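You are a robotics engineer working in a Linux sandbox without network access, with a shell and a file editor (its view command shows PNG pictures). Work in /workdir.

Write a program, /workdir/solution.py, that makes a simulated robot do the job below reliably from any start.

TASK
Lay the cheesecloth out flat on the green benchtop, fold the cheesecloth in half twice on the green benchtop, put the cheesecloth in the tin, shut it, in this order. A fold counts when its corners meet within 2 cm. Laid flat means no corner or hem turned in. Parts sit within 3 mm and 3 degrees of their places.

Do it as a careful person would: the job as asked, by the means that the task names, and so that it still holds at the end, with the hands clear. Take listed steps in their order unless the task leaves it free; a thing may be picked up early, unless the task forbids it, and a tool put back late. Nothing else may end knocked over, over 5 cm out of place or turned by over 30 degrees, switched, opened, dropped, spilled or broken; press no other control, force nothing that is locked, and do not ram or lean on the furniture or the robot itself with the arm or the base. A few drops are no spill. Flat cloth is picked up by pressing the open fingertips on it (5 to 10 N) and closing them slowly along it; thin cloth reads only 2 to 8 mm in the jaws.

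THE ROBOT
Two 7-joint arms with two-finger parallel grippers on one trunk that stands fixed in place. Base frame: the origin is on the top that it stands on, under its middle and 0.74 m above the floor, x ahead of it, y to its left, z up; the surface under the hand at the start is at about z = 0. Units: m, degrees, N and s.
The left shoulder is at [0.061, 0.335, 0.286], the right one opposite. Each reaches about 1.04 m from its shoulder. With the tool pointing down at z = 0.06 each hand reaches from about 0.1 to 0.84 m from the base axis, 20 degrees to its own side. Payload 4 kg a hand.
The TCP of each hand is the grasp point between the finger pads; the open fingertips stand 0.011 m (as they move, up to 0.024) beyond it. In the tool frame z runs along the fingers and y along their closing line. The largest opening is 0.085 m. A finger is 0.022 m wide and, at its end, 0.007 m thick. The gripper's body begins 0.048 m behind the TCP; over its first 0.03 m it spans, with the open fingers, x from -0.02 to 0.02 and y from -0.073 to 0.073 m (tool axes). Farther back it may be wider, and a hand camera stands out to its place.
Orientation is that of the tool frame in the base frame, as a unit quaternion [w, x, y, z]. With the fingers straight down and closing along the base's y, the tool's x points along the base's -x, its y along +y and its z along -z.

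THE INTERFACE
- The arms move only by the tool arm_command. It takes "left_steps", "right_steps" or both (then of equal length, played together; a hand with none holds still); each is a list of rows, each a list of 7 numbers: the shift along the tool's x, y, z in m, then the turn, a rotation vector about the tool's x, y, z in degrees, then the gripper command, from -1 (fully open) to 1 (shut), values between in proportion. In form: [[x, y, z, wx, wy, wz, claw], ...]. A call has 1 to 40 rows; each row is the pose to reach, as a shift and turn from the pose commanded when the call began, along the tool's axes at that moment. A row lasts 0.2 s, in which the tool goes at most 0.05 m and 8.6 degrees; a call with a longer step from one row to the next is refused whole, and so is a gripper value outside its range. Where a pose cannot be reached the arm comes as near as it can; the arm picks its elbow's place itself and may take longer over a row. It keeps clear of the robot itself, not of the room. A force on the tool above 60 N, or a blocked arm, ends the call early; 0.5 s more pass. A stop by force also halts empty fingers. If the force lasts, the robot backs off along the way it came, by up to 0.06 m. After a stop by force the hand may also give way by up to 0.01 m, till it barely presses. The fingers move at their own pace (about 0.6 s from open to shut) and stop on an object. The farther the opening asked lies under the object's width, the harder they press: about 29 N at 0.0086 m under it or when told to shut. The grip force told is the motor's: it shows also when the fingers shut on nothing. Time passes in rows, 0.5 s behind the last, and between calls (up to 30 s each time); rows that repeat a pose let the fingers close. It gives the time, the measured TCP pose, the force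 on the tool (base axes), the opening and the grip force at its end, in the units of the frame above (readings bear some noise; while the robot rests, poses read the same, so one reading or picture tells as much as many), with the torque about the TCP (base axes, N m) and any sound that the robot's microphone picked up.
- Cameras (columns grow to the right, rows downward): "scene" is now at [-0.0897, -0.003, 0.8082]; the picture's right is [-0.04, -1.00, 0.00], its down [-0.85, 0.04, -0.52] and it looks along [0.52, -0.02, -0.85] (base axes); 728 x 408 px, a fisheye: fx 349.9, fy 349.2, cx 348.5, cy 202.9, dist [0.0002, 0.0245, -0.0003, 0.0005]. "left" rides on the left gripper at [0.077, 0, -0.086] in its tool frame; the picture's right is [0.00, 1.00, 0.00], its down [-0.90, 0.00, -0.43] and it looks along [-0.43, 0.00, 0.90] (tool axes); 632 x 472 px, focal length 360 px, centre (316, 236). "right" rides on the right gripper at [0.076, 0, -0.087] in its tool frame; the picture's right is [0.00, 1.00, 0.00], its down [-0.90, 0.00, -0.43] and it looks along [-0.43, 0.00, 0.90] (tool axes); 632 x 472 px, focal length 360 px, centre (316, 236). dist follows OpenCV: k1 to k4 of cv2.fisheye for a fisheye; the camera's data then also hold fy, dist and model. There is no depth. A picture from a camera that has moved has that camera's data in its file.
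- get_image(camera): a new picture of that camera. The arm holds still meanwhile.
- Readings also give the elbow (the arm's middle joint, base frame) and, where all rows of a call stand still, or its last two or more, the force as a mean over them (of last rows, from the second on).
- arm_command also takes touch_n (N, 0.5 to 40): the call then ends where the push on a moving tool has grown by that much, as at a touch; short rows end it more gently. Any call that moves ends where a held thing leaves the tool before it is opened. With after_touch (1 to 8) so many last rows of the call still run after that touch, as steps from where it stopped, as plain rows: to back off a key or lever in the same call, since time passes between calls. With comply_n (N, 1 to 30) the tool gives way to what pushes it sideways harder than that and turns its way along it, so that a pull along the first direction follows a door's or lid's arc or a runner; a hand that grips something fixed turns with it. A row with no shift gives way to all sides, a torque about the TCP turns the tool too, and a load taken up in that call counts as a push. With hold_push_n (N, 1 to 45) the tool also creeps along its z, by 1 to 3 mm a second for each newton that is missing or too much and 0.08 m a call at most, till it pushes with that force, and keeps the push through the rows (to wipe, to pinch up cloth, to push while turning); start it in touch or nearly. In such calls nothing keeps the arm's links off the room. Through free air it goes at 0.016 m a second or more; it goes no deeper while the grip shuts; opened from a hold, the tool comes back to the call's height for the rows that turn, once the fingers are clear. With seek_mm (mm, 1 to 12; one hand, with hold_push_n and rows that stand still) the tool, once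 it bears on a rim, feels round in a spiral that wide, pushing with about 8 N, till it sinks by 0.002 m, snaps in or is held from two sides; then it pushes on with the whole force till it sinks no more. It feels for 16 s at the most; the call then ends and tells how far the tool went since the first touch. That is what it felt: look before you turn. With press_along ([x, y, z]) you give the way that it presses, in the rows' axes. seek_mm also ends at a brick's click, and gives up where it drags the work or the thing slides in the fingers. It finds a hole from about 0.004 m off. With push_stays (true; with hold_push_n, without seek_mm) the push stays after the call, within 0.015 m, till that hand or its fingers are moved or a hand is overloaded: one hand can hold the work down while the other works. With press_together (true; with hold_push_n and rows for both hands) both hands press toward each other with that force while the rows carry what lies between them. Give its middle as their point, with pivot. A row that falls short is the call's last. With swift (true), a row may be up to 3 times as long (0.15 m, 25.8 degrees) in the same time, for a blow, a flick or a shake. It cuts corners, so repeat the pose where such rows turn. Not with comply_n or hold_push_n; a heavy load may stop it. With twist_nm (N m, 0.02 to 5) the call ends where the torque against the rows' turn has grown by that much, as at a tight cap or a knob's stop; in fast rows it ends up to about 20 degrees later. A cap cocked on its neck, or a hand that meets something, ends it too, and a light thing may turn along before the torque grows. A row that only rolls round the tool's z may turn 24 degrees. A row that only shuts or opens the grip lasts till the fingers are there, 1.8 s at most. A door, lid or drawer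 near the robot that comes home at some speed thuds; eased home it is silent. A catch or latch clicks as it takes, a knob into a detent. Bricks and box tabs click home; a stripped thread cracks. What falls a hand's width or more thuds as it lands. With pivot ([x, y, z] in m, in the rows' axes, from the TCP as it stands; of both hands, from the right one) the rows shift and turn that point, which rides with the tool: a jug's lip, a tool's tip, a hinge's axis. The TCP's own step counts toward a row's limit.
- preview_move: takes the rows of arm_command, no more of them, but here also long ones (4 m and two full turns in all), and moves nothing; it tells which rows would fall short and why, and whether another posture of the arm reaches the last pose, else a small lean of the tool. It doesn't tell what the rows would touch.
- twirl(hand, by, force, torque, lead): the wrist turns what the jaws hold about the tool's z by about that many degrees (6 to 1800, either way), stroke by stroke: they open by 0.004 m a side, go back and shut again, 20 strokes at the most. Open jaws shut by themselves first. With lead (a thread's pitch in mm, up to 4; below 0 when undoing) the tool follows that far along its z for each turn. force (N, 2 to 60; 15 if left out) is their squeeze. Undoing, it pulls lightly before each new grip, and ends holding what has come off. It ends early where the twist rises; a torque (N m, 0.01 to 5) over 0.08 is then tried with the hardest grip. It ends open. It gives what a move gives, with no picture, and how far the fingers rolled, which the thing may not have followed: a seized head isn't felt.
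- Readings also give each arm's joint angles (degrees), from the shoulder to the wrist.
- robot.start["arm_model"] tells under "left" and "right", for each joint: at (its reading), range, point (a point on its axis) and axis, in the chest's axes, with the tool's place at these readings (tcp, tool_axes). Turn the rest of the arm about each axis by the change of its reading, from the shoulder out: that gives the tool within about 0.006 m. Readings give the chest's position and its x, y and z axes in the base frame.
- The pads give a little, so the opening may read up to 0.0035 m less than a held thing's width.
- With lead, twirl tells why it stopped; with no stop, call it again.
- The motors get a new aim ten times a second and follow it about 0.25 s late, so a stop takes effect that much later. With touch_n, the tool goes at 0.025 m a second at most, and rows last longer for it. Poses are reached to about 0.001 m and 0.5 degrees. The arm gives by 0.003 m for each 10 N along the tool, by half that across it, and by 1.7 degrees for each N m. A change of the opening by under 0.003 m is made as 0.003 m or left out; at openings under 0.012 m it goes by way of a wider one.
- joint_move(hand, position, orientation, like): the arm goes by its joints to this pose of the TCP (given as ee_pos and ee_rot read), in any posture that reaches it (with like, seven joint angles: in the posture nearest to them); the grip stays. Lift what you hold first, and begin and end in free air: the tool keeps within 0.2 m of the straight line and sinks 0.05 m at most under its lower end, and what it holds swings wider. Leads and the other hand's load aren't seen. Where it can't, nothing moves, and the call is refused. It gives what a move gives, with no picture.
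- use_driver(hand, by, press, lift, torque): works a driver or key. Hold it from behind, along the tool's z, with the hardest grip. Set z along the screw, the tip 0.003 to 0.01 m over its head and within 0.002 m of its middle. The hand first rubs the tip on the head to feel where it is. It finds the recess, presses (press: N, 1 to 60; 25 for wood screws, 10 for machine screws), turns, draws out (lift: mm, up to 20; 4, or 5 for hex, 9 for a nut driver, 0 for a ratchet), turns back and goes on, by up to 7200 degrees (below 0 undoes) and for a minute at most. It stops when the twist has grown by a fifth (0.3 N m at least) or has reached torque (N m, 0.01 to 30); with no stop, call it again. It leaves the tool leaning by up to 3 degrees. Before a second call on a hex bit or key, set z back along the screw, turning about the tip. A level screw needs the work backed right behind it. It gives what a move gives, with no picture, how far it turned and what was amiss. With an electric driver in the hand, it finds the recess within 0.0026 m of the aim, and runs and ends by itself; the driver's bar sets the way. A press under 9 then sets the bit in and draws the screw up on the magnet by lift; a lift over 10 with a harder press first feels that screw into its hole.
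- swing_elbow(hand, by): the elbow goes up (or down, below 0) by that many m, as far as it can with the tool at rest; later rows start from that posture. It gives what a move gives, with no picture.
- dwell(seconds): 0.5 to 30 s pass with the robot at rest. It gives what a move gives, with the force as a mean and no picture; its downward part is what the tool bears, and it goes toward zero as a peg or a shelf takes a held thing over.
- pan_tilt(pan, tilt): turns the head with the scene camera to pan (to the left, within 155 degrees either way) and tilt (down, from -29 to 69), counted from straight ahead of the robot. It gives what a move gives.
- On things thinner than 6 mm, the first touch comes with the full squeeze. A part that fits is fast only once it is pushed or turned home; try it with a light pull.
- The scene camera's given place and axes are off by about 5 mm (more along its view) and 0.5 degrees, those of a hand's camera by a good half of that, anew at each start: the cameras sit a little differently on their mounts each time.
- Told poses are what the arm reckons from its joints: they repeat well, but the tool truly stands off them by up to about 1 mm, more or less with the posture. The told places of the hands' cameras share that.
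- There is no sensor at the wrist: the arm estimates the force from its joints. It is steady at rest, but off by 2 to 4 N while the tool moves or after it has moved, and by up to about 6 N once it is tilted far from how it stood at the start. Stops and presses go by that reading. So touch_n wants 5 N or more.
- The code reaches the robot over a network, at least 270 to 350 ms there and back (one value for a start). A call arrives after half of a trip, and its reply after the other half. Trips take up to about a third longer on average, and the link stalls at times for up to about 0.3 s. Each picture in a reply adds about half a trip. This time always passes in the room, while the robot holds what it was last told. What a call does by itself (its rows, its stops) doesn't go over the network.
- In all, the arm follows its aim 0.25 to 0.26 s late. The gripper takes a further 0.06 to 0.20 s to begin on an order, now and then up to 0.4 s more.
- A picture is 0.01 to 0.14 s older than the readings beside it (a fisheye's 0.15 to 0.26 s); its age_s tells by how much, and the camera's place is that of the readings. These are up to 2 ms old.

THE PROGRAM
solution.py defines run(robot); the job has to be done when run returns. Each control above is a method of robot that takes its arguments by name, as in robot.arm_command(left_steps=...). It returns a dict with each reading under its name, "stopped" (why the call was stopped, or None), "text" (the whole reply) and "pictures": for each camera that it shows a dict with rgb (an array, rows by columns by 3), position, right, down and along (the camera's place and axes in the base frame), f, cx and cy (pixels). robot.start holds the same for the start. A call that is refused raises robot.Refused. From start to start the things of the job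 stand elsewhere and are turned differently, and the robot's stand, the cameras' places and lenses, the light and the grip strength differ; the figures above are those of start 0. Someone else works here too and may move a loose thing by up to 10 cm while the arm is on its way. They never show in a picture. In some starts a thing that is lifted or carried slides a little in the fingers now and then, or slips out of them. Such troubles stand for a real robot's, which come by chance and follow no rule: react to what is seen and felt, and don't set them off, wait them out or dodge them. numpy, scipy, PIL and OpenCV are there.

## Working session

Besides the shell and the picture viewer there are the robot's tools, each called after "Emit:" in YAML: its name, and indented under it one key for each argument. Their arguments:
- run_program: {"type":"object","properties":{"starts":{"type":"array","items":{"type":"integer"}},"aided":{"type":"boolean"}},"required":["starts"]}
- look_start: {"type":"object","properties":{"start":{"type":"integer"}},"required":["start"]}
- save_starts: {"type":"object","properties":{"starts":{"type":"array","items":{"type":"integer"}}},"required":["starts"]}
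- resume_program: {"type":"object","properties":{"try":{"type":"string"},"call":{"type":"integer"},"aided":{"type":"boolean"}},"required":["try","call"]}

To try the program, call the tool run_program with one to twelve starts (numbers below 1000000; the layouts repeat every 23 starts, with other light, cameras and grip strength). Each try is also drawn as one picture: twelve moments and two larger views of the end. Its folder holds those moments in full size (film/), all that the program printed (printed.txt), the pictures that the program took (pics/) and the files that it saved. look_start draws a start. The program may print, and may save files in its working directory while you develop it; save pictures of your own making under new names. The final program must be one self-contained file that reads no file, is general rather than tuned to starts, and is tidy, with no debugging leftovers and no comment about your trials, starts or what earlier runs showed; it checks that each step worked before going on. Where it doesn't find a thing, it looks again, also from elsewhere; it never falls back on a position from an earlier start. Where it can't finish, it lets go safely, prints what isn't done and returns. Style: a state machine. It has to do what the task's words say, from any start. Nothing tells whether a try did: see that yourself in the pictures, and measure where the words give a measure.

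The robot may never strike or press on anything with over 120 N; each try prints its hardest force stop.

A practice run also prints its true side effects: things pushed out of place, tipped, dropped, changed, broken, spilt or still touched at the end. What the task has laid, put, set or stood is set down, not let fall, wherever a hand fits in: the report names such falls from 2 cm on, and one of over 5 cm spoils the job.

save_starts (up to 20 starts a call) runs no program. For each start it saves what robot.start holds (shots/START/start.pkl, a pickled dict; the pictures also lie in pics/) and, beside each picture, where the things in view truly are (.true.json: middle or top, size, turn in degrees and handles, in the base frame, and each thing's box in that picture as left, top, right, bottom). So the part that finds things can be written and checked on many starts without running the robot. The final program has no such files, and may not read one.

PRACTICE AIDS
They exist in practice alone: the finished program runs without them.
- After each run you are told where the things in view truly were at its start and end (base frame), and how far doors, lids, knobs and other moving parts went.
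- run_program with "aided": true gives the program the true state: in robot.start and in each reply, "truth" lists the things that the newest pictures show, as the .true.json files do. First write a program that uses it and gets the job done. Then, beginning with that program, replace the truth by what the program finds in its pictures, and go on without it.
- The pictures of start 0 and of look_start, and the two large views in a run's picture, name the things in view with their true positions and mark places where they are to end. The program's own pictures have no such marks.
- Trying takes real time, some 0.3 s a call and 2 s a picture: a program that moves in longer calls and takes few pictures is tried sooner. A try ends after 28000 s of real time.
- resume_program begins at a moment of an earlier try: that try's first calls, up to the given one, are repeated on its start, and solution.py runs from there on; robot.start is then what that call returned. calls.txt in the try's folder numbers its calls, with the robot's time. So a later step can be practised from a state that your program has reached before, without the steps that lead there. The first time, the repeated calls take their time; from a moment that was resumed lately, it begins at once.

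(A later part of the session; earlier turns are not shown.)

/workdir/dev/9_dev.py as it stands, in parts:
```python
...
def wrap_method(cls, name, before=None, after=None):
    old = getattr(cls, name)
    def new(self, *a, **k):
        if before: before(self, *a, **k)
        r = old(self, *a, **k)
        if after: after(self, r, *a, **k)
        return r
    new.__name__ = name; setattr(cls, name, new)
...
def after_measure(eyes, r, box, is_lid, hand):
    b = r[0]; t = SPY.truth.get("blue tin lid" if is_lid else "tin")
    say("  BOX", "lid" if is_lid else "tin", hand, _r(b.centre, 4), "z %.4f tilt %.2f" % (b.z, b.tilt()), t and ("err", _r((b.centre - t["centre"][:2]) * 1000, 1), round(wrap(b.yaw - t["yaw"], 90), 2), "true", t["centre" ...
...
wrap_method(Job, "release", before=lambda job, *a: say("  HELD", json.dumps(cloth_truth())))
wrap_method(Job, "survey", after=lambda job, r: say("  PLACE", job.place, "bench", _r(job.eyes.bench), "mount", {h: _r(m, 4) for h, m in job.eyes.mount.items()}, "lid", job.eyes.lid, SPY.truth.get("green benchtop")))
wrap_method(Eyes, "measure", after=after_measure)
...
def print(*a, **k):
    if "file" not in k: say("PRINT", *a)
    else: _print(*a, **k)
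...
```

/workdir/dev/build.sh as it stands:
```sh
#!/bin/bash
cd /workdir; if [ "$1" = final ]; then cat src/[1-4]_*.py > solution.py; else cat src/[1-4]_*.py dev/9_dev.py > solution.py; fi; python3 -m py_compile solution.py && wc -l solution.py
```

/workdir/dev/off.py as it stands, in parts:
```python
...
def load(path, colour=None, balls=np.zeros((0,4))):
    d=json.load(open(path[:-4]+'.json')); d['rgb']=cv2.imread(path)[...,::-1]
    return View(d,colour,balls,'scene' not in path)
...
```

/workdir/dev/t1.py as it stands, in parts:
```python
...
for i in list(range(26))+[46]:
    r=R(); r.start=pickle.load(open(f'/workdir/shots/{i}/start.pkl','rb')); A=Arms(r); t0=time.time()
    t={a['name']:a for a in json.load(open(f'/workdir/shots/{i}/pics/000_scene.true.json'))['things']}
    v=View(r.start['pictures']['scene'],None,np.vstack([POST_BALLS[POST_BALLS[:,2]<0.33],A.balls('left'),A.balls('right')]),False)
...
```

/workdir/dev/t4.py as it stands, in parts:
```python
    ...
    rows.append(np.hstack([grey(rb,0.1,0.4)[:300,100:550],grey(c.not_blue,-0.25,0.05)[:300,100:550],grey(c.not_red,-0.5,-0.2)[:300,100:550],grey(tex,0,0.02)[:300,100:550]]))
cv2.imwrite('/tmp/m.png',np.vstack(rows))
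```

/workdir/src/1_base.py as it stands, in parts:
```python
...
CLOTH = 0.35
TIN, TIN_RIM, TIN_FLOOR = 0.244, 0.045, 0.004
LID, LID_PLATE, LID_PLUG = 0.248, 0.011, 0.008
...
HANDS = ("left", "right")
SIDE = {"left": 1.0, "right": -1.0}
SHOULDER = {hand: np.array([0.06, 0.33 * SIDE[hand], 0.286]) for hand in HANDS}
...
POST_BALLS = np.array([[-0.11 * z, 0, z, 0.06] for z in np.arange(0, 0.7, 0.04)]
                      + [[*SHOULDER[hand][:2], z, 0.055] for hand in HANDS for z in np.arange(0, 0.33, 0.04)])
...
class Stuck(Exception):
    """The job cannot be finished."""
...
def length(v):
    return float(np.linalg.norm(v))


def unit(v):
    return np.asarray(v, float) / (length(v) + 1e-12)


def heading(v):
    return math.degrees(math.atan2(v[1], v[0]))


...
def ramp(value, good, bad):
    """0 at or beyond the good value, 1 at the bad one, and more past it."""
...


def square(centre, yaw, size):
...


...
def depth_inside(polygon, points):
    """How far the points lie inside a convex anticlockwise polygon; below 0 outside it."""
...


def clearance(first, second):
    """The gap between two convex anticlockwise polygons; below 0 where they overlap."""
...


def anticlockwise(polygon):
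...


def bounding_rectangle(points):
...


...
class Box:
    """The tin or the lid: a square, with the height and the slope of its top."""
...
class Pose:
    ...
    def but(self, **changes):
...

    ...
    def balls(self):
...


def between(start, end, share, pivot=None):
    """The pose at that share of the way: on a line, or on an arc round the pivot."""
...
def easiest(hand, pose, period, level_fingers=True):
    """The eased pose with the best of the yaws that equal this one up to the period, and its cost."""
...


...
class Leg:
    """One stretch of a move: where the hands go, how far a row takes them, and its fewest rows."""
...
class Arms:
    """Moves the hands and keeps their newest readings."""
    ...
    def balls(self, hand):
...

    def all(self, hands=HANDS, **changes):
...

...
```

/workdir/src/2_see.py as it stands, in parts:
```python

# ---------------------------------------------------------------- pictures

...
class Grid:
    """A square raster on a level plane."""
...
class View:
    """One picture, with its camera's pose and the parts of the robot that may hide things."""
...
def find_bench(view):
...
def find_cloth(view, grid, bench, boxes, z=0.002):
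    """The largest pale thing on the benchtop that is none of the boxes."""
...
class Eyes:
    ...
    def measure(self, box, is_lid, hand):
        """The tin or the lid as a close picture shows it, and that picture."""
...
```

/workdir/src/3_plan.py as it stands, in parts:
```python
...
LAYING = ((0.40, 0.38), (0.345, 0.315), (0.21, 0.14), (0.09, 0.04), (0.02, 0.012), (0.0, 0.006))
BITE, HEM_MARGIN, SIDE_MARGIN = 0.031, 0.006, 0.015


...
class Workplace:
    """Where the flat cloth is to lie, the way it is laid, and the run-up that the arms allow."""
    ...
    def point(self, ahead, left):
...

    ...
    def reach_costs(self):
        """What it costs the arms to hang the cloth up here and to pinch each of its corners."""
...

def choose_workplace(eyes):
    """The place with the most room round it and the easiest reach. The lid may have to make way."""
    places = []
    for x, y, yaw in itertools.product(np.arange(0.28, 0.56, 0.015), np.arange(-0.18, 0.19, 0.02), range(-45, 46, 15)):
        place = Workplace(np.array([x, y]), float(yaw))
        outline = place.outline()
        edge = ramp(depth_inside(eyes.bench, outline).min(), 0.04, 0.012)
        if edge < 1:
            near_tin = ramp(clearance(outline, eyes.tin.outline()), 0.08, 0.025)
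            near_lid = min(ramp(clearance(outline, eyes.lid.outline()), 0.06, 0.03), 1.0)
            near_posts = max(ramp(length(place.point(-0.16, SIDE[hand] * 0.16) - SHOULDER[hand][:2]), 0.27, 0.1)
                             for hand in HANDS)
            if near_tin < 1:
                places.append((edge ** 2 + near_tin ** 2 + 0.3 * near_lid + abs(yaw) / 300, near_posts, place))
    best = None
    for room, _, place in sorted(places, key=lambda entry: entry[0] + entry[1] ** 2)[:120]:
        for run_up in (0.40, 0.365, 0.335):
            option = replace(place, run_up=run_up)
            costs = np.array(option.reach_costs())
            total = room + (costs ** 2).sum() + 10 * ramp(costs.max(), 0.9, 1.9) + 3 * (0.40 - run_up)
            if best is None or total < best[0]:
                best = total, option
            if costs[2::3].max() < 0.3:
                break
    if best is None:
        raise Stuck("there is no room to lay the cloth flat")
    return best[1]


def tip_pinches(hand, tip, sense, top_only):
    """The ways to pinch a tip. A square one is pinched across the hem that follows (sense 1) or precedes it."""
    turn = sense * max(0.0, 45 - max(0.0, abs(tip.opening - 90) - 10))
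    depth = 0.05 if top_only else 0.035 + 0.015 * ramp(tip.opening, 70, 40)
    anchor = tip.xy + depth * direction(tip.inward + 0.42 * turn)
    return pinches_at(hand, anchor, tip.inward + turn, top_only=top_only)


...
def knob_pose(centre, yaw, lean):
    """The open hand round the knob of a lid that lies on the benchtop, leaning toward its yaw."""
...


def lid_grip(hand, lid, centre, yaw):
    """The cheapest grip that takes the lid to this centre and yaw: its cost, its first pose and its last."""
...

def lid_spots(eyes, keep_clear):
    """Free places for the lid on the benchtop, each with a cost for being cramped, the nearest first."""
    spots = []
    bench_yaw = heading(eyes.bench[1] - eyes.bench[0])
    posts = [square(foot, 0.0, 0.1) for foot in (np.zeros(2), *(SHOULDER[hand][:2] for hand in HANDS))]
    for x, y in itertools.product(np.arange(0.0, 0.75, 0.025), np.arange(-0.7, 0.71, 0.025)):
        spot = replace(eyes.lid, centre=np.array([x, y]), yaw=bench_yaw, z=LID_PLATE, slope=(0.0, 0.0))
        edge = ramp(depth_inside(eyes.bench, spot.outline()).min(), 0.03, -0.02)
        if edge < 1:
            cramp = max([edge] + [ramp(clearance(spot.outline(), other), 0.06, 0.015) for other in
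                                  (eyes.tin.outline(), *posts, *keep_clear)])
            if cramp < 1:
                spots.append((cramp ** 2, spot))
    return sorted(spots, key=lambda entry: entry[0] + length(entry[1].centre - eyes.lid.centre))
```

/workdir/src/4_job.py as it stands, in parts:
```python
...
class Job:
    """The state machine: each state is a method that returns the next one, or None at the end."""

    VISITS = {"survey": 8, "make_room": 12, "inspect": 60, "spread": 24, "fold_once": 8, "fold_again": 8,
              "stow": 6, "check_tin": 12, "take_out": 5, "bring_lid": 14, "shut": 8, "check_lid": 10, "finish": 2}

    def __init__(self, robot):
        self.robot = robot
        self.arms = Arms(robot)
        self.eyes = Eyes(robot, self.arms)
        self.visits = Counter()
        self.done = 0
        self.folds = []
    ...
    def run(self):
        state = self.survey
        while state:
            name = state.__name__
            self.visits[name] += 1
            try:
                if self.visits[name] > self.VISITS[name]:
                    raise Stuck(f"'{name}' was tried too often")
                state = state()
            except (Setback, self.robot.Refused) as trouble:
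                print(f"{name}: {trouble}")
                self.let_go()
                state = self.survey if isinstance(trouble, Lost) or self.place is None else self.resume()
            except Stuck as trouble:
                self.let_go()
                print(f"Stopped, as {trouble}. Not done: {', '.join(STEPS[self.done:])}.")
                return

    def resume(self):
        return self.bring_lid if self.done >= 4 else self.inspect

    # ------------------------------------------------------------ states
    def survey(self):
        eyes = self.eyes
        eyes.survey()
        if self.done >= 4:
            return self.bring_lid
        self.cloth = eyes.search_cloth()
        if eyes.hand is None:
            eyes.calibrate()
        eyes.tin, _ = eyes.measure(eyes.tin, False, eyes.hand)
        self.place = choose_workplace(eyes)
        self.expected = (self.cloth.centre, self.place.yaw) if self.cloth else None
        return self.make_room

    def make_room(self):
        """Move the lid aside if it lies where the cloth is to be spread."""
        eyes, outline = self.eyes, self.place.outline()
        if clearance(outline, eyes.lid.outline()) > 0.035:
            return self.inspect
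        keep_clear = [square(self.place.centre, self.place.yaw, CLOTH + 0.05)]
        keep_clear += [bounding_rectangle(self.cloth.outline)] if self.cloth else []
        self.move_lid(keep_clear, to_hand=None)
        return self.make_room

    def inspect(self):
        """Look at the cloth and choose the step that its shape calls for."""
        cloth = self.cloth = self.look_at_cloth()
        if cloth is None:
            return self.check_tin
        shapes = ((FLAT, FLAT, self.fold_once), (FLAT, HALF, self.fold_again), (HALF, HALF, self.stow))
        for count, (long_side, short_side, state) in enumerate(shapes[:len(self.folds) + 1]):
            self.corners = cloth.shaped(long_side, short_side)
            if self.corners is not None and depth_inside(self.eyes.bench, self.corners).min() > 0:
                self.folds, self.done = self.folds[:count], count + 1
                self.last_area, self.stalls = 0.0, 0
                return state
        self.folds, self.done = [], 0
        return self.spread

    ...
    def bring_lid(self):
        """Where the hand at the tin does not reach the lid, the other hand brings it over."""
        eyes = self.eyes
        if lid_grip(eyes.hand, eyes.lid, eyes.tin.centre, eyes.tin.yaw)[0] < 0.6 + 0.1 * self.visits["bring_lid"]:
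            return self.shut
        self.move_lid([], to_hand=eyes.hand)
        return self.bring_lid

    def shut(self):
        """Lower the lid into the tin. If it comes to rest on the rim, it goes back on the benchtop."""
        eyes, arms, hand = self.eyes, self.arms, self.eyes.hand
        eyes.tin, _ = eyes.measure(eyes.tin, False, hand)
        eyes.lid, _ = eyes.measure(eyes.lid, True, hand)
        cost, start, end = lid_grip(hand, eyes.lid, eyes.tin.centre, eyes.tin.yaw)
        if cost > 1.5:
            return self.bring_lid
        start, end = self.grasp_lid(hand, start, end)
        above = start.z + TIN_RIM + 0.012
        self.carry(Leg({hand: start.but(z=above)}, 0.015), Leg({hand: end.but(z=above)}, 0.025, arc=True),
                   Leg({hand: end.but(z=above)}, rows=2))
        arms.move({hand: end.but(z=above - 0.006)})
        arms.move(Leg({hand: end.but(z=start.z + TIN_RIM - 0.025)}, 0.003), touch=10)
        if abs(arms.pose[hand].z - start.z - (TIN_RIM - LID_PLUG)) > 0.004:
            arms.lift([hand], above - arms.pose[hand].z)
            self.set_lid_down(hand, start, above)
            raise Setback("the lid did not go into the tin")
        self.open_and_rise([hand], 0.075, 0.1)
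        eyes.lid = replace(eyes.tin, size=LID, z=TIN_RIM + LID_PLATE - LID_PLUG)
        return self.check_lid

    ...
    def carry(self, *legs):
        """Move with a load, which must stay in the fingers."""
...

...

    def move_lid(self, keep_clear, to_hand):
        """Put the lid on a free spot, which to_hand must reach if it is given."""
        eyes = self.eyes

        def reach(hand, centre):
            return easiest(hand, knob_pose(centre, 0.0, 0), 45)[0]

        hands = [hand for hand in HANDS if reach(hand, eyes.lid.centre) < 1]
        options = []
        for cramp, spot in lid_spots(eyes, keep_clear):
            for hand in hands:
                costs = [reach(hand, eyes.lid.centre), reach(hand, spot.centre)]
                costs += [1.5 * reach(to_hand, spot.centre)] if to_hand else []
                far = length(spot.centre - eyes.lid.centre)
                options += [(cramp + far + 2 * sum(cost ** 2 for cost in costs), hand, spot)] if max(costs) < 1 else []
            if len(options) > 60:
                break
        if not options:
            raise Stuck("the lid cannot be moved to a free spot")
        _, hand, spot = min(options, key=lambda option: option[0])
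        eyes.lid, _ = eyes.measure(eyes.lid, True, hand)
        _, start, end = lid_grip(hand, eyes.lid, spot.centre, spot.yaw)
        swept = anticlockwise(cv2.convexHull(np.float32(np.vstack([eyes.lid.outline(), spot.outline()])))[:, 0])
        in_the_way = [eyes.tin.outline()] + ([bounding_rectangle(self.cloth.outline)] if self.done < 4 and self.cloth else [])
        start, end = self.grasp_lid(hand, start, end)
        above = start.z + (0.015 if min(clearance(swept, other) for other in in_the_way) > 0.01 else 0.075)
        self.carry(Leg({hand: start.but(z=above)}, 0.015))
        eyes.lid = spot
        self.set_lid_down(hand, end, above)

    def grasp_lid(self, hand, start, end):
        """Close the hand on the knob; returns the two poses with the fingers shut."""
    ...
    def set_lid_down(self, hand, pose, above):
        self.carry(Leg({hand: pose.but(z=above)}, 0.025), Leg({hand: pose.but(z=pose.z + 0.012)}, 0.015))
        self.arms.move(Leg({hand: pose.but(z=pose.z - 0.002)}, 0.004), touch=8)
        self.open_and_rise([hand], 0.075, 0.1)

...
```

```bash
cd /workdir; python3 - <<'EOF'
p='src/3_plan.py'; s=open(p).read()
a=s.index('def choose_workplace'); b=s.index('def tip_pinches')
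s=s[:a]+'''def workplaces(eyes):
    """Places for the flat cloth, by the room round them and the ease of reach. The lid may have to make way."""
    roomy = []
    for x, y, yaw in itertools.product(np.arange(0.28, 0.56, 0.015), np.arange(-0.18, 0.19, 0.02), range(-45, 46, 15)):
        place = Workplace(np.array([x, y]), float(yaw))
        outline = place.outline()
        edge = ramp(depth_inside(eyes.bench, outline).min(), 0.04, 0.012)
        near_tin = ramp(clearance(outline, eyes.tin.outline()), 0.08, 0.025) if edge < 1 else 1
        if near_tin < 1:
            near_lid = ramp(clearance(outline, eyes.lid.outline()), 0.06, LID_ROOM)
            near_posts = max(ramp(length(place.point(-0.16, SIDE[hand] * 0.16) - SHOULDER[hand][:2]), 0.27, 0.1)
                             for hand in HANDS)
            room = edge ** 2 + near_tin ** 2 + 0.3 * min(near_lid, 1) + 0.02 * near_lid + abs(yaw) / 200 + 8 * y ** 2
            roomy.append((room + near_posts ** 2, room, place))
    rated = []
    for _, room, place in sorted(roomy, key=lambda entry: entry[0])[:80]:
        for run_up in (0.40, 0.365, 0.335):
            option = replace(place, run_up=run_up)
            costs = np.array(option.reach_costs())
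            rated.append((room + (costs ** 2).sum() + 10 * ramp(costs.max(), 0.9, 1.9) + 3 * (0.40 - run_up), option))
            if costs[2::3].max() < 0.3:
                break
    return [place for _, place in sorted(rated, key=lambda entry: entry[0])]


'''+s[b:]
s=s.replace("BITE, HEM_MARGIN, SIDE_MARGIN = 0.031, 0.006, 0.015","BITE, HEM_MARGIN, SIDE_MARGIN = 0.031, 0.006, 0.015\nLID_ROOM = 0.035")
a=s.index('def lid_spots')
s=s[:a]+'''def lid_move(eyes, keep_clear, to_hand=None):
    """A hand and a near, free spot for the lid, which to_hand must reach if it is given. None if there is none."""
    def reach(hand, centre):
        return easiest(hand, knob_pose(centre, 0.0, 0), 60)[0]

    posts = [square(foot, 0.0, 0.1) for foot in (np.zeros(2), *(SHOULDER[hand][:2] for hand in HANDS))]
    along, across = eyes.bench[1] - eyes.bench[0], eyes.bench[3] - eyes.bench[0]
    spots = []
    for a, b in itertools.product(*(np.arange(LID / 2 - 0.015, length(way) - LID / 2 + 0.02, 0.015)
                                    for way in (along, across))):
        spot = Box(eyes.bench[0] + a * unit(along) + b * unit(across), heading(along), LID, LID_PLATE)
        cramp = max(ramp(depth_inside(eyes.bench, spot.outline()).min(), 0.02, -0.025),
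                    *(ramp(clearance(spot.outline(), other), 0.05, 0.01)
                      for other in (eyes.tin.outline(), *posts, *keep_clear)))
        spots += [(cramp ** 2 + length(spot.centre - eyes.lid.centre), spot)] if cramp < 1 else []
    taking, options = {hand: reach(hand, eyes.lid.centre) for hand in HANDS}, []
    for (cost, spot), hand in itertools.product(sorted(spots, key=lambda entry: entry[0]), HANDS):
        if taking[hand] < 1 and all(cost < option[0] for option in options):
            costs = np.array([taking[hand], reach(hand, spot.centre), 1.5 * reach(to_hand, spot.centre) if to_hand else 0])
            options += [(cost + 2 * (costs ** 2).sum(), hand, spot)] if costs.max() < 1 else []
    return min(options, key=lambda option: option[0])[1:] if options else None
'''
open(p,'w').write(s)
p='src/4_job.py'; s=open(p).read()
a=s.index('        self.place = choose_workplace(eyes)'); b=s.index('    def inspect(self)')
s=s[:a]+'''        return self.make_room

    def make_room(self):
        """Choose where to spread the cloth, and move the lid aside if it lies there."""
        eyes = self.eyes
        heap = [bounding_rectangle(self.cloth.outline)] if self.cloth else []
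        for place in workplaces(eyes)[::2]:
            free = clearance(place.outline(), eyes.lid.outline()) > LID_ROOM
            move = None if free else lid_move(eyes, [square(place.centre, place.yaw, CLOTH + 2 * LID_ROOM), *heap])
            if free or move:
                if move:
                    self.move_lid(*move, heap)
                self.place = place
                self.expected = (self.cloth.centre, place.yaw) if self.cloth else None
                return self.inspect
        raise Stuck("there is no room to lay the cloth flat")

'''+s[b:]
s=s.replace('''        self.move_lid([], to_hand=eyes.hand)
''','''        move = lid_move(eyes, [], eyes.hand)
        if move is None:
            raise Stuck("the lid is out of reach")
        self.move_lid(*move, [])
''')
a=s.index('    def move_lid('); b=s.index('        eyes.lid, _ = eyes.measure(eyes.lid, True, hand)\n        _, start, end = lid_grip(hand, eyes.lid, spot.centre')
s=s[:a]+'''    def move_lid(self, hand, spot, obstacles):
        """Put the lid on a free spot, carrying it no higher than the things on the way demand."""
        eyes = self.eyes
'''+s[b:]
s=s.replace('''        in_the_way = [eyes.tin.outline()] + ([bounding_rectangle(self.cloth.outline)] if self.done < 4 and self.cloth else [])
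''','''        free = all(clearance(swept, other) > 0.005 for other in (eyes.tin.outline(), *obstacles))
''').replace("(0.015 if min(clearance(swept, other) for other in in_the_way) > 0.01 else 0.075)","(0.015 if free else 0.075)")
s=s.replace('''        eyes = self.eyes
        eyes.survey()
''','''        eyes, self.place = self.eyes, None
        eyes.survey()
''')
s=s.replace('''state = self.survey if isinstance(trouble, Lost) or self.place is None else self.resume()''','''state = self.after(trouble)''')
s=s.replace('''    def resume(self):
        return self.bring_lid if self.done >= 4 else self.inspect
''','''    def after(self, trouble):
        """The state that looks at things anew after a setback."""
        if isinstance(trouble, Lost) or (self.place is None and self.done < 4):
            return self.survey
        return self.bring_lid if self.done >= 4 else self.inspect
''')
open(p,'w').write(s)
p='dev/9_dev.py'; s=open(p).read()
s=s.replace('wrap_method(Job, "survey", after','wrap_method(Job, "make_room", after')
open(p,'w').write(s)
EOF
cat > dev/t5.py <<'EOF'
import sys, pickle, json, time, glob
for f in sorted(glob.glob('/workdir/src/[1-4]_*.py')): exec(compile(open(f).read(),f,'exec'))
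class R: pass
ims=[]
for i in map(int,sys.argv[1:]):
    t={a['name']:a for a in json.load(open(f'/workdir/shots/{i}/pics/000_scene.true.json'))['things']}
    r=R(); r.start=pickle.load(open(f'/workdir/shots/{i}/start.pkl','rb')); A=Arms(r)
    v=View(r.start['pictures']['scene'],None,np.vstack([POST_BALLS[POST_BALLS[:,2]<0.33],A.balls('left'),A.balls('right')]),False)
    e=R(); e.bench=find_bench(v); e.tin=Box(np.array(t['tin']['centre'][:2]),t['tin']['yaw'],TIN,TIN_RIM); e.lid=Box(np.array(t['blue tin lid']['centre'][:2]),t['blue tin lid']['yaw'],LID,LID_PLATE)
    c=find_cloth(v,Grid(e.bench.mean(0),0.7,0.002),e.bench,[replace(e.tin,size=0.27),e.lid],0.01); heap=[bounding_rectangle(c.outline)]
    t0=time.time()
    for n,p in enumerate(workplaces(e)[::2]):
        free=clearance(p.outline(),e.lid.outline())>LID_ROOM
        move=None if free else lid_move(e,[square(p.centre,p.yaw,CLOTH+2*LID_ROOM),*heap])
        if free or move: break
    else: print('NONE')
    dt=time.time()-t0
    im=np.full((300,400,3),40,np.uint8); px=lambda q: np.int32(np.stack([200-np.asarray(q)[...,1]*210,210-np.asarray(q)[...,0]*210],-1))
    cv2.fillPoly(im,[px(e.bench)],(60,110,60))
    for q,col in [(e.tin.outline(),(255,255,255)),(e.lid.outline(),(255,100,0)),(c.outline,(120,200,220)),(p.outline(),(0,255,255))]: cv2.polylines(im,[px(q)],True,col,1)
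    if move: cv2.polylines(im,[px(move[1].outline())],True,(255,200,100),2); e.lid=move[1]
    eye=min(HANDS, key=lambda each: abs(length(e.tin.centre - SHOULDER[each][:2]) - 0.4))
    g=lid_grip(eye,e.lid,e.tin.centre,e.tin.yaw)[0]; m2=None
    if g>0.7:
        m2=lid_move(e,[],eye)
        if m2: cv2.polylines(im,[px(m2[1].outline())],True,(255,0,255),1)
    for f in ([0,0],[.06,.33],[.06,-.33]): cv2.circle(im,tuple(map(int,px(f))),10,(200,200,200),-1)
    cv2.putText(im,str(i),(5,20),0,0.6,(255,255,255),1); ims.append(im)
    print(i,n,p.centre.round(2),p.yaw,p.run_up,np.round(p.reach_costs(),2),'edge %.3f tin %.3f'%(depth_inside(e.bench,p.outline()).min(),clearance(p.outline(),e.tin.outline())),move and move[0],eye,round(g,2),m2 and m2[0],round(dt,1))
while len(ims)%5: ims.append(ims[0]*0)
cv2.imwrite('/tmp/m.png',np.vstack([np.hstack(ims[k:k+5]) for k in range(0,len(ims),5)]))
EOF
python3 dev/t5.py $(seq 0 22)
```

```text
0 0 [ 0.36 -0.08] -15.0 0.4 [0.   0.   0.08 0.3  0.   0.15] edge 0.071 tin 0.067 right left 2.46 right 7.2
1 0 [ 0.43 -0.04] 0.0 0.4 [0.   0.   0.   0.15 0.   0.15] edge 0.039 tin 0.066 right left 2.01 right 5.3
2 0 [ 0.31 -0.  ] 0.0 0.365 [0.26 0.   0.15 0.26 0.   0.15] edge 0.035 tin 0.228 left left 0.0 None 8.8
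3 0 [0.36 0.06] -45.0 0.4 [0.   0.   0.   0.08 0.   0.  ] edge 0.043 tin 0.086 left left 0.0 None 5.5
4 0 [ 0.43 -0.02] 0.0 0.4 [0.   0.   0.   0.08 0.   0.1 ] edge 0.039 tin 0.079 right left 0.57 None 6.1
5 0 [ 0.3  -0.14] 45.0 0.4 [0.   0.   0.08 0.15 0.   0.08] edge 0.042 tin 0.068 right left 2.36 right 5.4
6 0 [ 0.36 -0.08] -15.0 0.4 [0.   0.   0.08 0.3  0.   0.15] edge 0.059 tin 0.062 right left 2.64 right 5.9
7 0 [ 0.34 -0.04] 0.0 0.4 [0.15 0.   0.09 0.37 0.   0.41] edge 0.033 tin 0.045 right left 1.1 right 7.6
8 0 [0.34 0.06] -45.0 0.4 [0.   0.   0.07 0.21 0.   0.  ] edge 0.051 tin 0.069 left left 0.01 None 7.3
9 0 [ 0.37 -0.06] -15.0 0.4 [0.   0.   0.08 0.22 0.   0.15] edge 0.036 tin 0.073 right left 1.94 right 6.6
10 0 [0.39 0.06] -45.0 0.4 [0. 0. 0. 0. 0. 0.] edge 0.041 tin 0.087 left left 0.25 None 6.7
11 0 [ 0.42 -0.  ] 0.0 0.4 [0.08 0.   0.08 0.08 0.   0.08] edge 0.051 tin 0.117 right left 0.5 None 5.7
12 0 [ 0.42 -0.04] 0.0 0.4 [0.   0.   0.   0.18 0.   0.15] edge 0.039 tin 0.074 right left 1.76 right 5.9
13 0 [0.34 0.16] -30.0 0.4 [0.22 0.   0.15 0.   0.   0.  ] edge 0.044 tin 0.077 left right 3.33 left 6.5
14 0 [ 0.43 -0.06] 0.0 0.4 [0.   0.   0.   0.22 0.   0.19] edge 0.039 tin 0.073 None left 1.81 right 2.6
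15 0 [ 0.42 -0.06] 0.0 0.4 [0.   0.   0.   0.22 0.   0.29] edge 0.038 tin 0.080 right left 2.05 right 5.8
16 0 [ 0.42 -0.04] 0.0 0.4 [0.   0.   0.   0.18 0.   0.15] edge 0.034 tin 0.077 None left 2.52 right 3.9
17 0 [ 0.39 -0.08] -15.0 0.4 [0.   0.   0.   0.3  0.   0.15] edge 0.045 tin 0.078 right left 3.52 right 5.2
18 0 [ 0.42 -0.04] 0.0 0.4 [0.   0.   0.   0.18 0.   0.15] edge 0.034 tin 0.066 right left 0.93 right 5.5
19 0 [ 0.4  -0.02] 0.0 0.4 [0.08 0.   0.08 0.15 0.   0.15] edge 0.045 tin 0.095 None left 1.35 right 2.8
20 0 [ 0.42 -0.06] 0.0 0.4 [0.   0.   0.   0.22 0.   0.29] edge 0.046 tin 0.070 None left 2.21 right 2.9
21 0 [ 0.36 -0.08] -15.0 0.4 [0.   0.   0.08 0.3  0.   0.15] edge 0.055 tin 0.072 right left 2.2 right 6.3
22 0 [ 0.42 -0.06] 0.0 0.4 [0.   0.   0.   0.22 0.   0.29] edge 0.038 tin 0.068 right left 1.17 right 6.8
```

View /tmp/m.png

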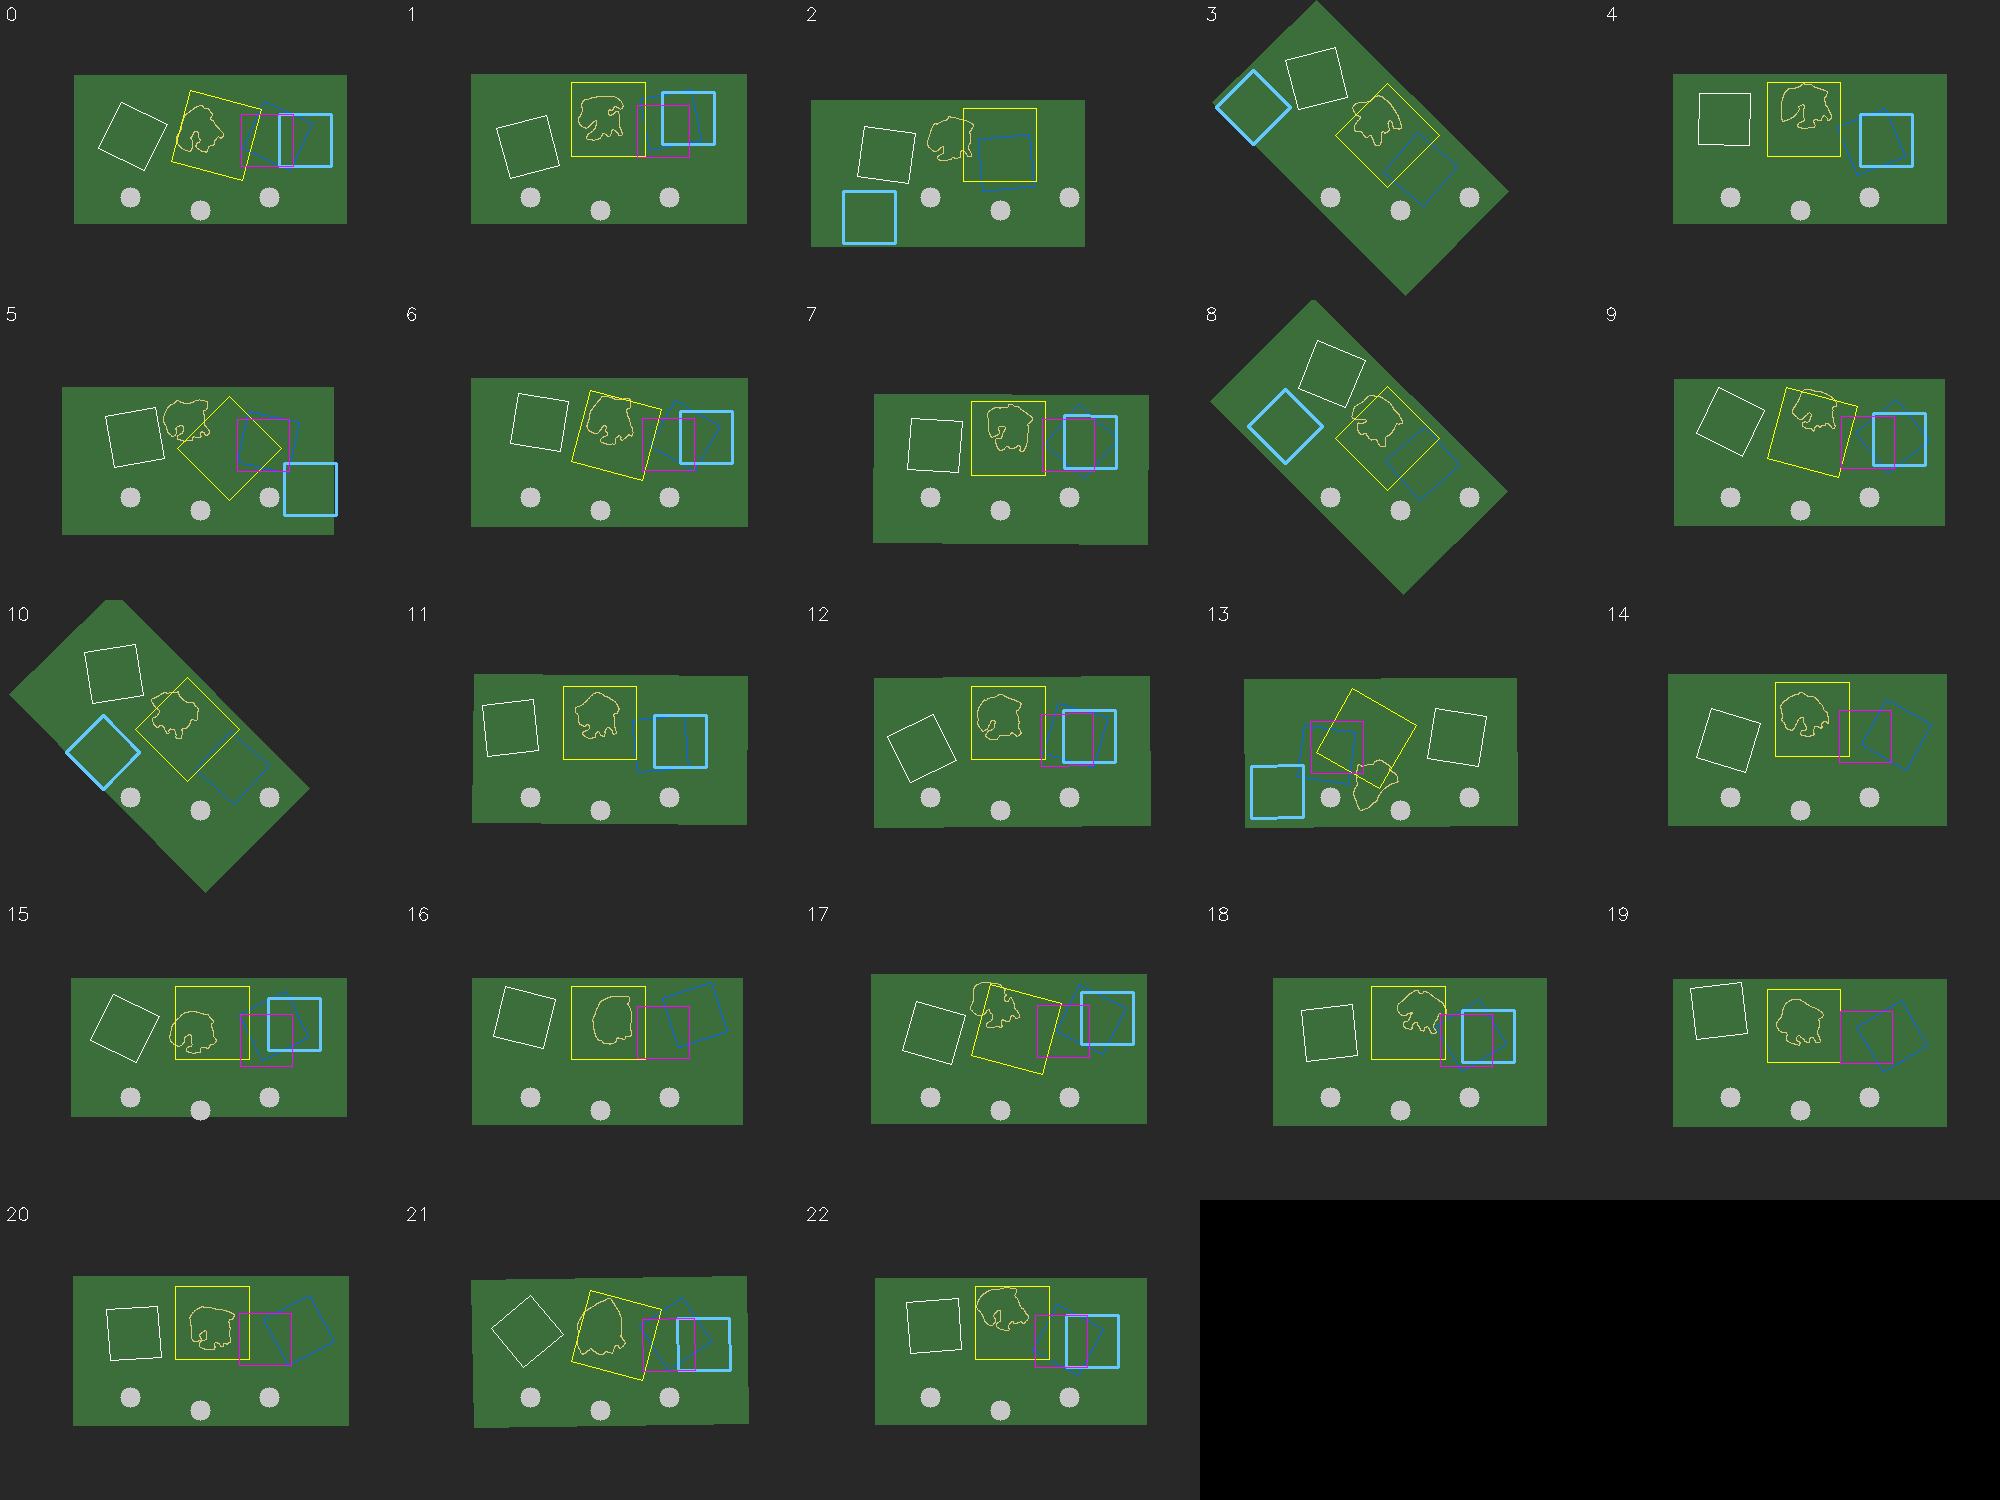

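```bash
cd /workdir; python3 - <<'EOF'
p='src/3_plan.py'; s=open(p).read()
s=s.replace('''        spots += [(cramp ** 2 + length(spot.centre - eyes.lid.centre), spot)] if cramp < 1 else []
''','''        remote = ramp(length(spot.centre - SHOULDER[to_hand][:2]), 0.56, 0.8) if to_hand else 0.0
        spots += [(cramp ** 2 + remote + length(spot.centre - eyes.lid.centre), spot)] if cramp < 1 else []
''').replace("1.5 * reach(to_hand, spot.centre) if to_hand else 0]","reach(to_hand or hand, spot.centre)]")
open(p,'w').write(s)
p='src/4_job.py'; s=open(p).read()
a=s.index("        swept = anticlockwise(cv2.convexHull"); b=s.index("        start, end = self.grasp_lid(hand, start, end)\n        above = start.z + (0.015")
s=s[:a]+'''        way = [between(start, end, share, SHOULDER[hand][:2]) for share in np.linspace(0, 1, 15)]
        free = all(clearance(square(pose.xy, eyes.lid.yaw + pose.yaw - start.yaw, LID), other) > 0.005
                   for pose in way for other in (eyes.tin.outline(), *obstacles))
'''+s[b:]
s=s.replace("self.carry(Leg({hand: pose.but(z=above)}, 0.025), Leg(","self.carry(Leg({hand: pose.but(z=above)}, 0.025, arc=True), Leg(")
s=s.replace('''"survey": 8, "make_room": 12, "inspect": 60, "spread": 24, "fold_once": 8, "fold_again": 8,
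              "stow": 6,''','''"survey": 4, "make_room": 4, "inspect": 14, "spread": 7, "fold_once": 3, "fold_again": 3,
              "stow": 2,''')
open(p,'w').write(s)
EOF
dev/build.sh
```

```text
1540 solution.py
```

Emit:
run_program:
  starts: [0,1,2,3,4,5,7,8,13,14,16,19]
  aided: true

```text
start 0: the program ran to its end; ended at 308 s after 102 calls; force stops 0; side effects: none; picture: runs/036_start0/film.png
truly, at the start (base frame, m): cheesecloth middle [0.363, -0.005, 0.021], its own corners [[0.33, -0.099, 0.001], [0.294, 0.02, 0.001], [0.263, 0.051, 0.03], [0.48, -0.039, 0.001]], 25% lying open; green benchtop top [0.28, -0.05, 0.0], turned -90.0 degrees; cloth tin top [0.351, 0.32, 0.004], turned 64.0 degrees; tin middle [0.351, 0.32, 0.023], turned 64.0 degrees; blue tin lid middle [0.354, -0.369, 0.022], turned -25.0 degrees
truly, at the end (base frame, m): cheesecloth middle [0.364, -0.057, 0.002], its own corners [[0.571, 0.017, 0.001], [0.478, -0.275, 0.005], [0.143, -0.174, 0.009], [0.257, 0.162, 0.003]], 97% lying open; green benchtop top [0.28, -0.05, 0.0], turned -90.0 degrees; cloth tin top [0.351, 0.32, 0.004], turned 64.0 degrees; tin middle [0.351, 0.32, 0.023], turned 64.0 degrees; blue tin lid middle [0.333, -0.5, 0.022], turned 1.0 degrees

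start 1: the program ran to its end; ended at 438 s after 141 calls; force stops 0; side effects: none; picture: runs/036_start1/film.png
truly, at the start (base frame, m): cheesecloth middle [0.416, -0.023, 0.02], its own corners [[0.339, -0.086, 0.001], [0.355, 0.043, 0.001], [0.379, 0.076, 0.038], [0.511, -0.107, 0.001]], 27% lying open; green benchtop top [0.28, -0.05, 0.0], turned -90.0 degrees; cloth tin top [0.3, 0.342, 0.004], turned -75.0 degrees; tin middle [0.3, 0.342, 0.023], turned -75.0 degrees; blue tin lid middle [0.43, -0.336, 0.022], turned 11.0 degrees
truly, at the end (base frame, m): cheesecloth middle [0.504, -0.041, 0.003], its own corners [[0.444, 0.135, 0.001], [0.413, 0.132, 0.004], [0.401, -0.218, 0.006], [0.467, -0.203, 0.001]], 53% lying open; green benchtop top [0.28, -0.05, 0.0], turned -90.0 degrees; cloth tin top [0.3, 0.342, 0.004], turned -75.0 degrees; tin middle [0.3, 0.342, 0.023], turned -75.0 degrees; blue tin lid middle [0.434, -0.425, 0.022], turned 0.0 degrees

start 2: the program ran to its end; ended at 339 s after 99 calls; force stops 0; side effects: none; picture: runs/036_start2/film.png
truly, at the start (base frame, m): cheesecloth middle [0.336, 0.224, 0.02], its own corners [[0.254, 0.161, 0.001], [0.264, 0.288, 0.001], [0.283, 0.318, 0.037], [0.417, 0.129, 0.001]], 28% lying open; green benchtop top [0.18, 0.25, 0.0], turned -90.0 degrees; cloth tin top [0.262, 0.541, 0.004], turned -98.0 degrees; tin middle [0.262, 0.541, 0.023], turned -98.0 degrees; blue tin lid middle [0.224, -0.03, 0.022], turned 95.0 degrees
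truly, at the end (base frame, m): cheesecloth middle [0.32, -0.004, 0.003], its own corners [[0.489, 0.165, 0.016], [0.148, 0.173, 0.001], [0.21, -0.173, 0.001], [0.489, -0.171, 0.021]], 90% lying open; green benchtop top [0.18, 0.25, 0.0], turned -90.0 degrees; tin middle [0.262, 0.541, 0.023], turned -98.0 degrees; blue tin lid middle [-0.038, 0.627, 0.022], turned 90.0 degrees

start 3: the program ran to its end; ended at 410 s after 129 calls; force stops 0; side effects: none; picture: runs/036_start3/film.png
truly, at the start (base frame, m): cheesecloth middle [0.419, 0.119, 0.02], its own corners [[0.321, 0.127, 0.001], [0.421, 0.192, 0.001], [0.472, 0.219, 0.04], [0.395, -0.003, 0.001]], 26% lying open; green benchtop top [0.304, 0.191, 0.0], turned -135.0 degrees; cloth tin top [0.625, 0.396, 0.004], turned -166.0 degrees; tin middle [0.625, 0.396, 0.023], turned -166.0 degrees; blue tin lid middle [0.193, -0.098, 0.022], turned 140.0 degrees
truly, at the end (base frame, m): cheesecloth middle [0.365, 0.007, 0.003], its own corners [[0.3, -0.075, 0.002], [0.606, 0.071, 0.021], [0.304, 0.229, 0.001], [0.145, -0.084, 0.001]], 79% lying open; green benchtop top [0.304, 0.191, 0.0], turned -135.0 degrees; cloth tin top [0.625, 0.396, 0.004], turned -166.0 degrees; tin middle [0.625, 0.396, 0.023], turned -166.0 degrees; blue tin lid middle [0.524, 0.706, 0.022], turned 134.0 degrees

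start 4: the program ran to its end; ended at 269 s after 98 calls; force stops 0; side effects: none; picture: runs/036_start4/film.png
truly, at the start (base frame, m): cheesecloth middle [0.474, -0.049, 0.021], its own corners [[0.415, -0.137, 0.001], [0.412, -0.01, 0.001], [0.412, 0.079, 0.007], [0.553, -0.136, 0.002]], 29% lying open; green benchtop top [0.28, -0.05, 0.0], turned -90.0 degrees; cloth tin top [0.433, 0.358, 0.004], turned 179.0 degrees; tin middle [0.433, 0.358, 0.023], turned 179.0 degrees; blue tin lid middle [0.324, -0.34, 0.022], turned 112.0 degrees
truly, at the end (base frame, m): cheesecloth middle [0.439, -0.018, 0.002], its own corners [[0.567, -0.193, 0.014], [0.579, 0.147, 0.003], [0.265, 0.165, 0.002], [0.264, -0.189, 0.005]], 91% lying open; green benchtop top [0.28, -0.05, 0.0], turned -90.0 degrees; cloth tin top [0.433, 0.358, 0.004], turned 179.0 degrees; tin middle [0.433, 0.358, 0.023], turned 179.0 degrees; blue tin lid middle [0.328, -0.4, 0.022], turned 90.0 degrees

start 5: the program ran to its end; ended at 325 s after 110 calls; force stops 0; side effects: strain cloth is still touched; picture: runs/036_start5/film.png
truly, at the start (base frame, m): cheesecloth middle [0.413, 0.042, 0.019], its own corners [[0.349, -0.036, 0.001], [0.357, 0.082, 0.001], [0.363, 0.103, 0.026], [0.517, -0.047, 0.001]], 27% lying open; green benchtop top [0.23, 0.0, 0.0], turned -90.0 degrees; cloth tin top [0.345, 0.309, 0.004], turned 10.0 degrees; tin middle [0.345, 0.309, 0.023], turned 10.0 degrees; blue tin lid middle [0.323, -0.327, 0.022], turned 78.0 degrees
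truly, at the end (base frame, m): cheesecloth middle [0.088, -0.224, 0.025], its own corners [[0.206, -0.266, 0.002], [0.002, -0.219, 0.001], [0.109, -0.285, 0.002], [0.084, -0.197, 0.001]], 21% lying open; green benchtop top [0.23, 0.0, 0.0], turned -90.0 degrees; cloth tin top [0.345, 0.309, 0.004], turned 10.0 degrees; tin middle [0.345, 0.309, 0.023], turned 10.0 degrees; blue tin lid middle [0.035, 0.534, 0.022], turned 91.0 degrees

start 7: the program ran to its end; ended at 105 s after 45 calls; force stops 0; side effects: none; picture: runs/036_start7/film.png
truly, at the start (base frame, m): cheesecloth middle [0.356, -0.048, 0.021], its own corners [[0.264, -0.091, 0.001], [0.32, 0.015, 0.002], [0.35, 0.002, 0.007], [0.423, -0.158, 0.003]], 27% lying open; green benchtop top [0.18, -0.05, 0.0], turned -90.0 degrees; cloth tin top [0.307, 0.31, 0.004], turned 176.0 degrees; tin middle [0.307, 0.31, 0.023], turned 176.0 degrees; blue tin lid middle [0.326, -0.388, 0.022], turned -131.0 degrees
truly, at the end (base frame, m): cheesecloth middle [0.356, -0.048, 0.021], its own corners [[0.264, -0.091, 0.001], [0.32, 0.015, 0.002], [0.35, 0.002, 0.007], [0.423, -0.158, 0.003]], 27% lying open; green benchtop top [0.18, -0.05, 0.0], turned -90.0 degrees; cloth tin top [0.307, 0.31, 0.004], turned 176.0 degrees; tin middle [0.307, 0.31, 0.023], turned 176.0 degrees; blue tin lid middle [0.338, -0.493, 0.022], turned -90.0 degrees

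start 8: the program ran to its end; ended at 364 s after 118 calls; force stops 0; side effects: none; picture: runs/036_start8/film.png
truly, at the start (base frame, m): cheesecloth middle [0.412, 0.101, 0.019], its own corners [[0.308, 0.094, 0.001], [0.407, 0.176, 0.001], [0.436, 0.22, 0.019], [0.42, -0.017, 0.001]], 28% lying open; green benchtop top [0.304, 0.191, 0.0], turned -135.0 degrees; cloth tin top [0.646, 0.325, 0.004], turned 158.0 degrees; tin middle [0.646, 0.325, 0.023], turned 158.0 degrees; blue tin lid middle [0.222, -0.107, 0.022], turned 41.0 degrees
truly, at the end (base frame, m): cheesecloth middle [0.365, 0.038, 0.004], its own corners [[0.325, -0.165, 0.001], [0.512, 0.077, 0.015], [0.359, 0.281, 0.01], [0.166, 0.01, 0.001]], 77% lying open; green benchtop top [0.304, 0.191, 0.0], turned -135.0 degrees; cloth tin top [0.646, 0.325, 0.004], turned 158.0 degrees; tin middle [0.646, 0.325, 0.023], turned 158.0 degrees; blue tin lid middle [0.397, 0.546, 0.022], turned 45.0 degrees

start 13: the program ran to its end; ended at 349 s after 107 calls; force stops 0; side effects: none; picture: runs/036_start13/film.png
truly, at the start (base frame, m): cheesecloth middle [0.127, 0.128, 0.019], its own corners [[0.205, 0.163, 0.001], [0.197, 0.058, 0.001], [0.171, 0.055, 0.038], [-0.001, 0.2, 0.001]], 27% lying open; green benchtop top [0.27, 0.1, 0.0], turned 90.0 degrees; cloth tin top [0.346, -0.271, 0.004], turned 81.0 degrees; tin middle [0.346, -0.271, 0.023], turned 81.0 degrees; blue tin lid middle [0.263, 0.35, 0.022], turned -98.0 degrees
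truly, at the end (base frame, m): cheesecloth middle [0.434, 0.068, 0.01], its own corners [[0.294, 0.098, 0.001], [0.574, 0.214, 0.004], [0.31, 0.132, 0.001], [0.408, -0.051, 0.002]], 40% lying open; green benchtop top [0.27, 0.1, 0.0], turned 90.0 degrees; cloth tin top [0.346, -0.271, 0.004], turned 81.0 degrees; tin middle [0.346, -0.271, 0.023], turned 81.0 degrees; blue tin lid middle [0.102, 0.6, 0.022], turned -89.0 degrees

start 14: the program ran to its end; ended at 427 s after 145 calls; force stops 0; side effects: none; picture: runs/036_start14/film.png
truly, at the start (base frame, m): cheesecloth middle [0.439, -0.047, 0.022], its own corners [[0.401, -0.141, 0.001], [0.366, -0.021, 0.001], [0.364, 0.051, 0.039], [0.506, -0.102, 0.002]], 25% lying open; green benchtop top [0.28, -0.05, 0.0], turned -90.0 degrees; cloth tin top [0.33, 0.34, 0.004], turned 163.0 degrees; tin middle [0.33, 0.34, 0.023], turned 163.0 degrees; blue tin lid middle [0.358, -0.46, 0.022], turned -29.0 degrees
truly, at the end (base frame, m): green benchtop top [0.28, -0.05, 0.0], turned -90.0 degrees; cloth tin top [0.33, 0.34, 0.004], turned 163.0 degrees; tin middle [0.33, 0.34, 0.023], turned 163.0 degrees; blue tin lid middle [0.331, 0.341, 0.059], turned -17.0 degrees

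start 16: the program ran to its end; ended at 312 s after 93 calls; force stops 0; side effects: none; picture: runs/036_start16/film.png
truly, at the start (base frame, m): cheesecloth middle [0.419, -0.075, 0.018], its own corners [[0.356, -0.158, 0.001], [0.34, -0.028, 0.001], [0.341, -0.03, 0.013], [0.549, -0.152, 0.001]], 28% lying open; green benchtop top [0.28, -0.05, 0.0], turned -90.0 degrees; cloth tin top [0.439, 0.36, 0.004], turned -14.0 degrees; tin middle [0.439, 0.36, 0.023], turned -14.0 degrees; blue tin lid middle [0.453, -0.452, 0.022], turned -162.0 degrees
truly, at the end (base frame, m): cheesecloth middle [0.434, 0.015, 0.002], its own corners [[0.297, 0.22, 0.007], [0.241, -0.117, 0.01], [0.576, -0.19, 0.012], [0.588, 0.119, 0.01]], 96% lying open; green benchtop top [0.28, -0.05, 0.0], turned -90.0 degrees; cloth tin top [0.439, 0.36, 0.004], turned -14.0 degrees; tin middle [0.439, 0.36, 0.023], turned -14.0 degrees; blue tin lid middle [0.453, -0.452, 0.022], turned -162.0 degrees

start 19: the program ran to its end; ended at 371 s after 133 calls; force stops 0; side effects: none; picture: runs/036_start19/film.png
truly, at the start (base frame, m): cheesecloth middle [0.406, -0.018, 0.02], its own corners [[0.323, -0.079, 0.001], [0.369, 0.035, 0.001], [0.383, 0.098, 0.041], [0.464, -0.122, 0.002]], 27% lying open; green benchtop top [0.28, -0.05, 0.0], turned -90.0 degrees; cloth tin top [0.471, 0.386, 0.004], turned -83.0 degrees; tin middle [0.471, 0.386, 0.023], turned -83.0 degrees; blue tin lid middle [0.35, -0.439, 0.022], turned -59.0 degrees
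truly, at the end (base frame, m): green benchtop top [0.28, -0.05, 0.0], turned -90.0 degrees; tin middle [0.471, 0.386, 0.023], turned -83.0 degrees; blue tin lid middle [0.471, 0.385, 0.059], turned -83.0 degrees
```

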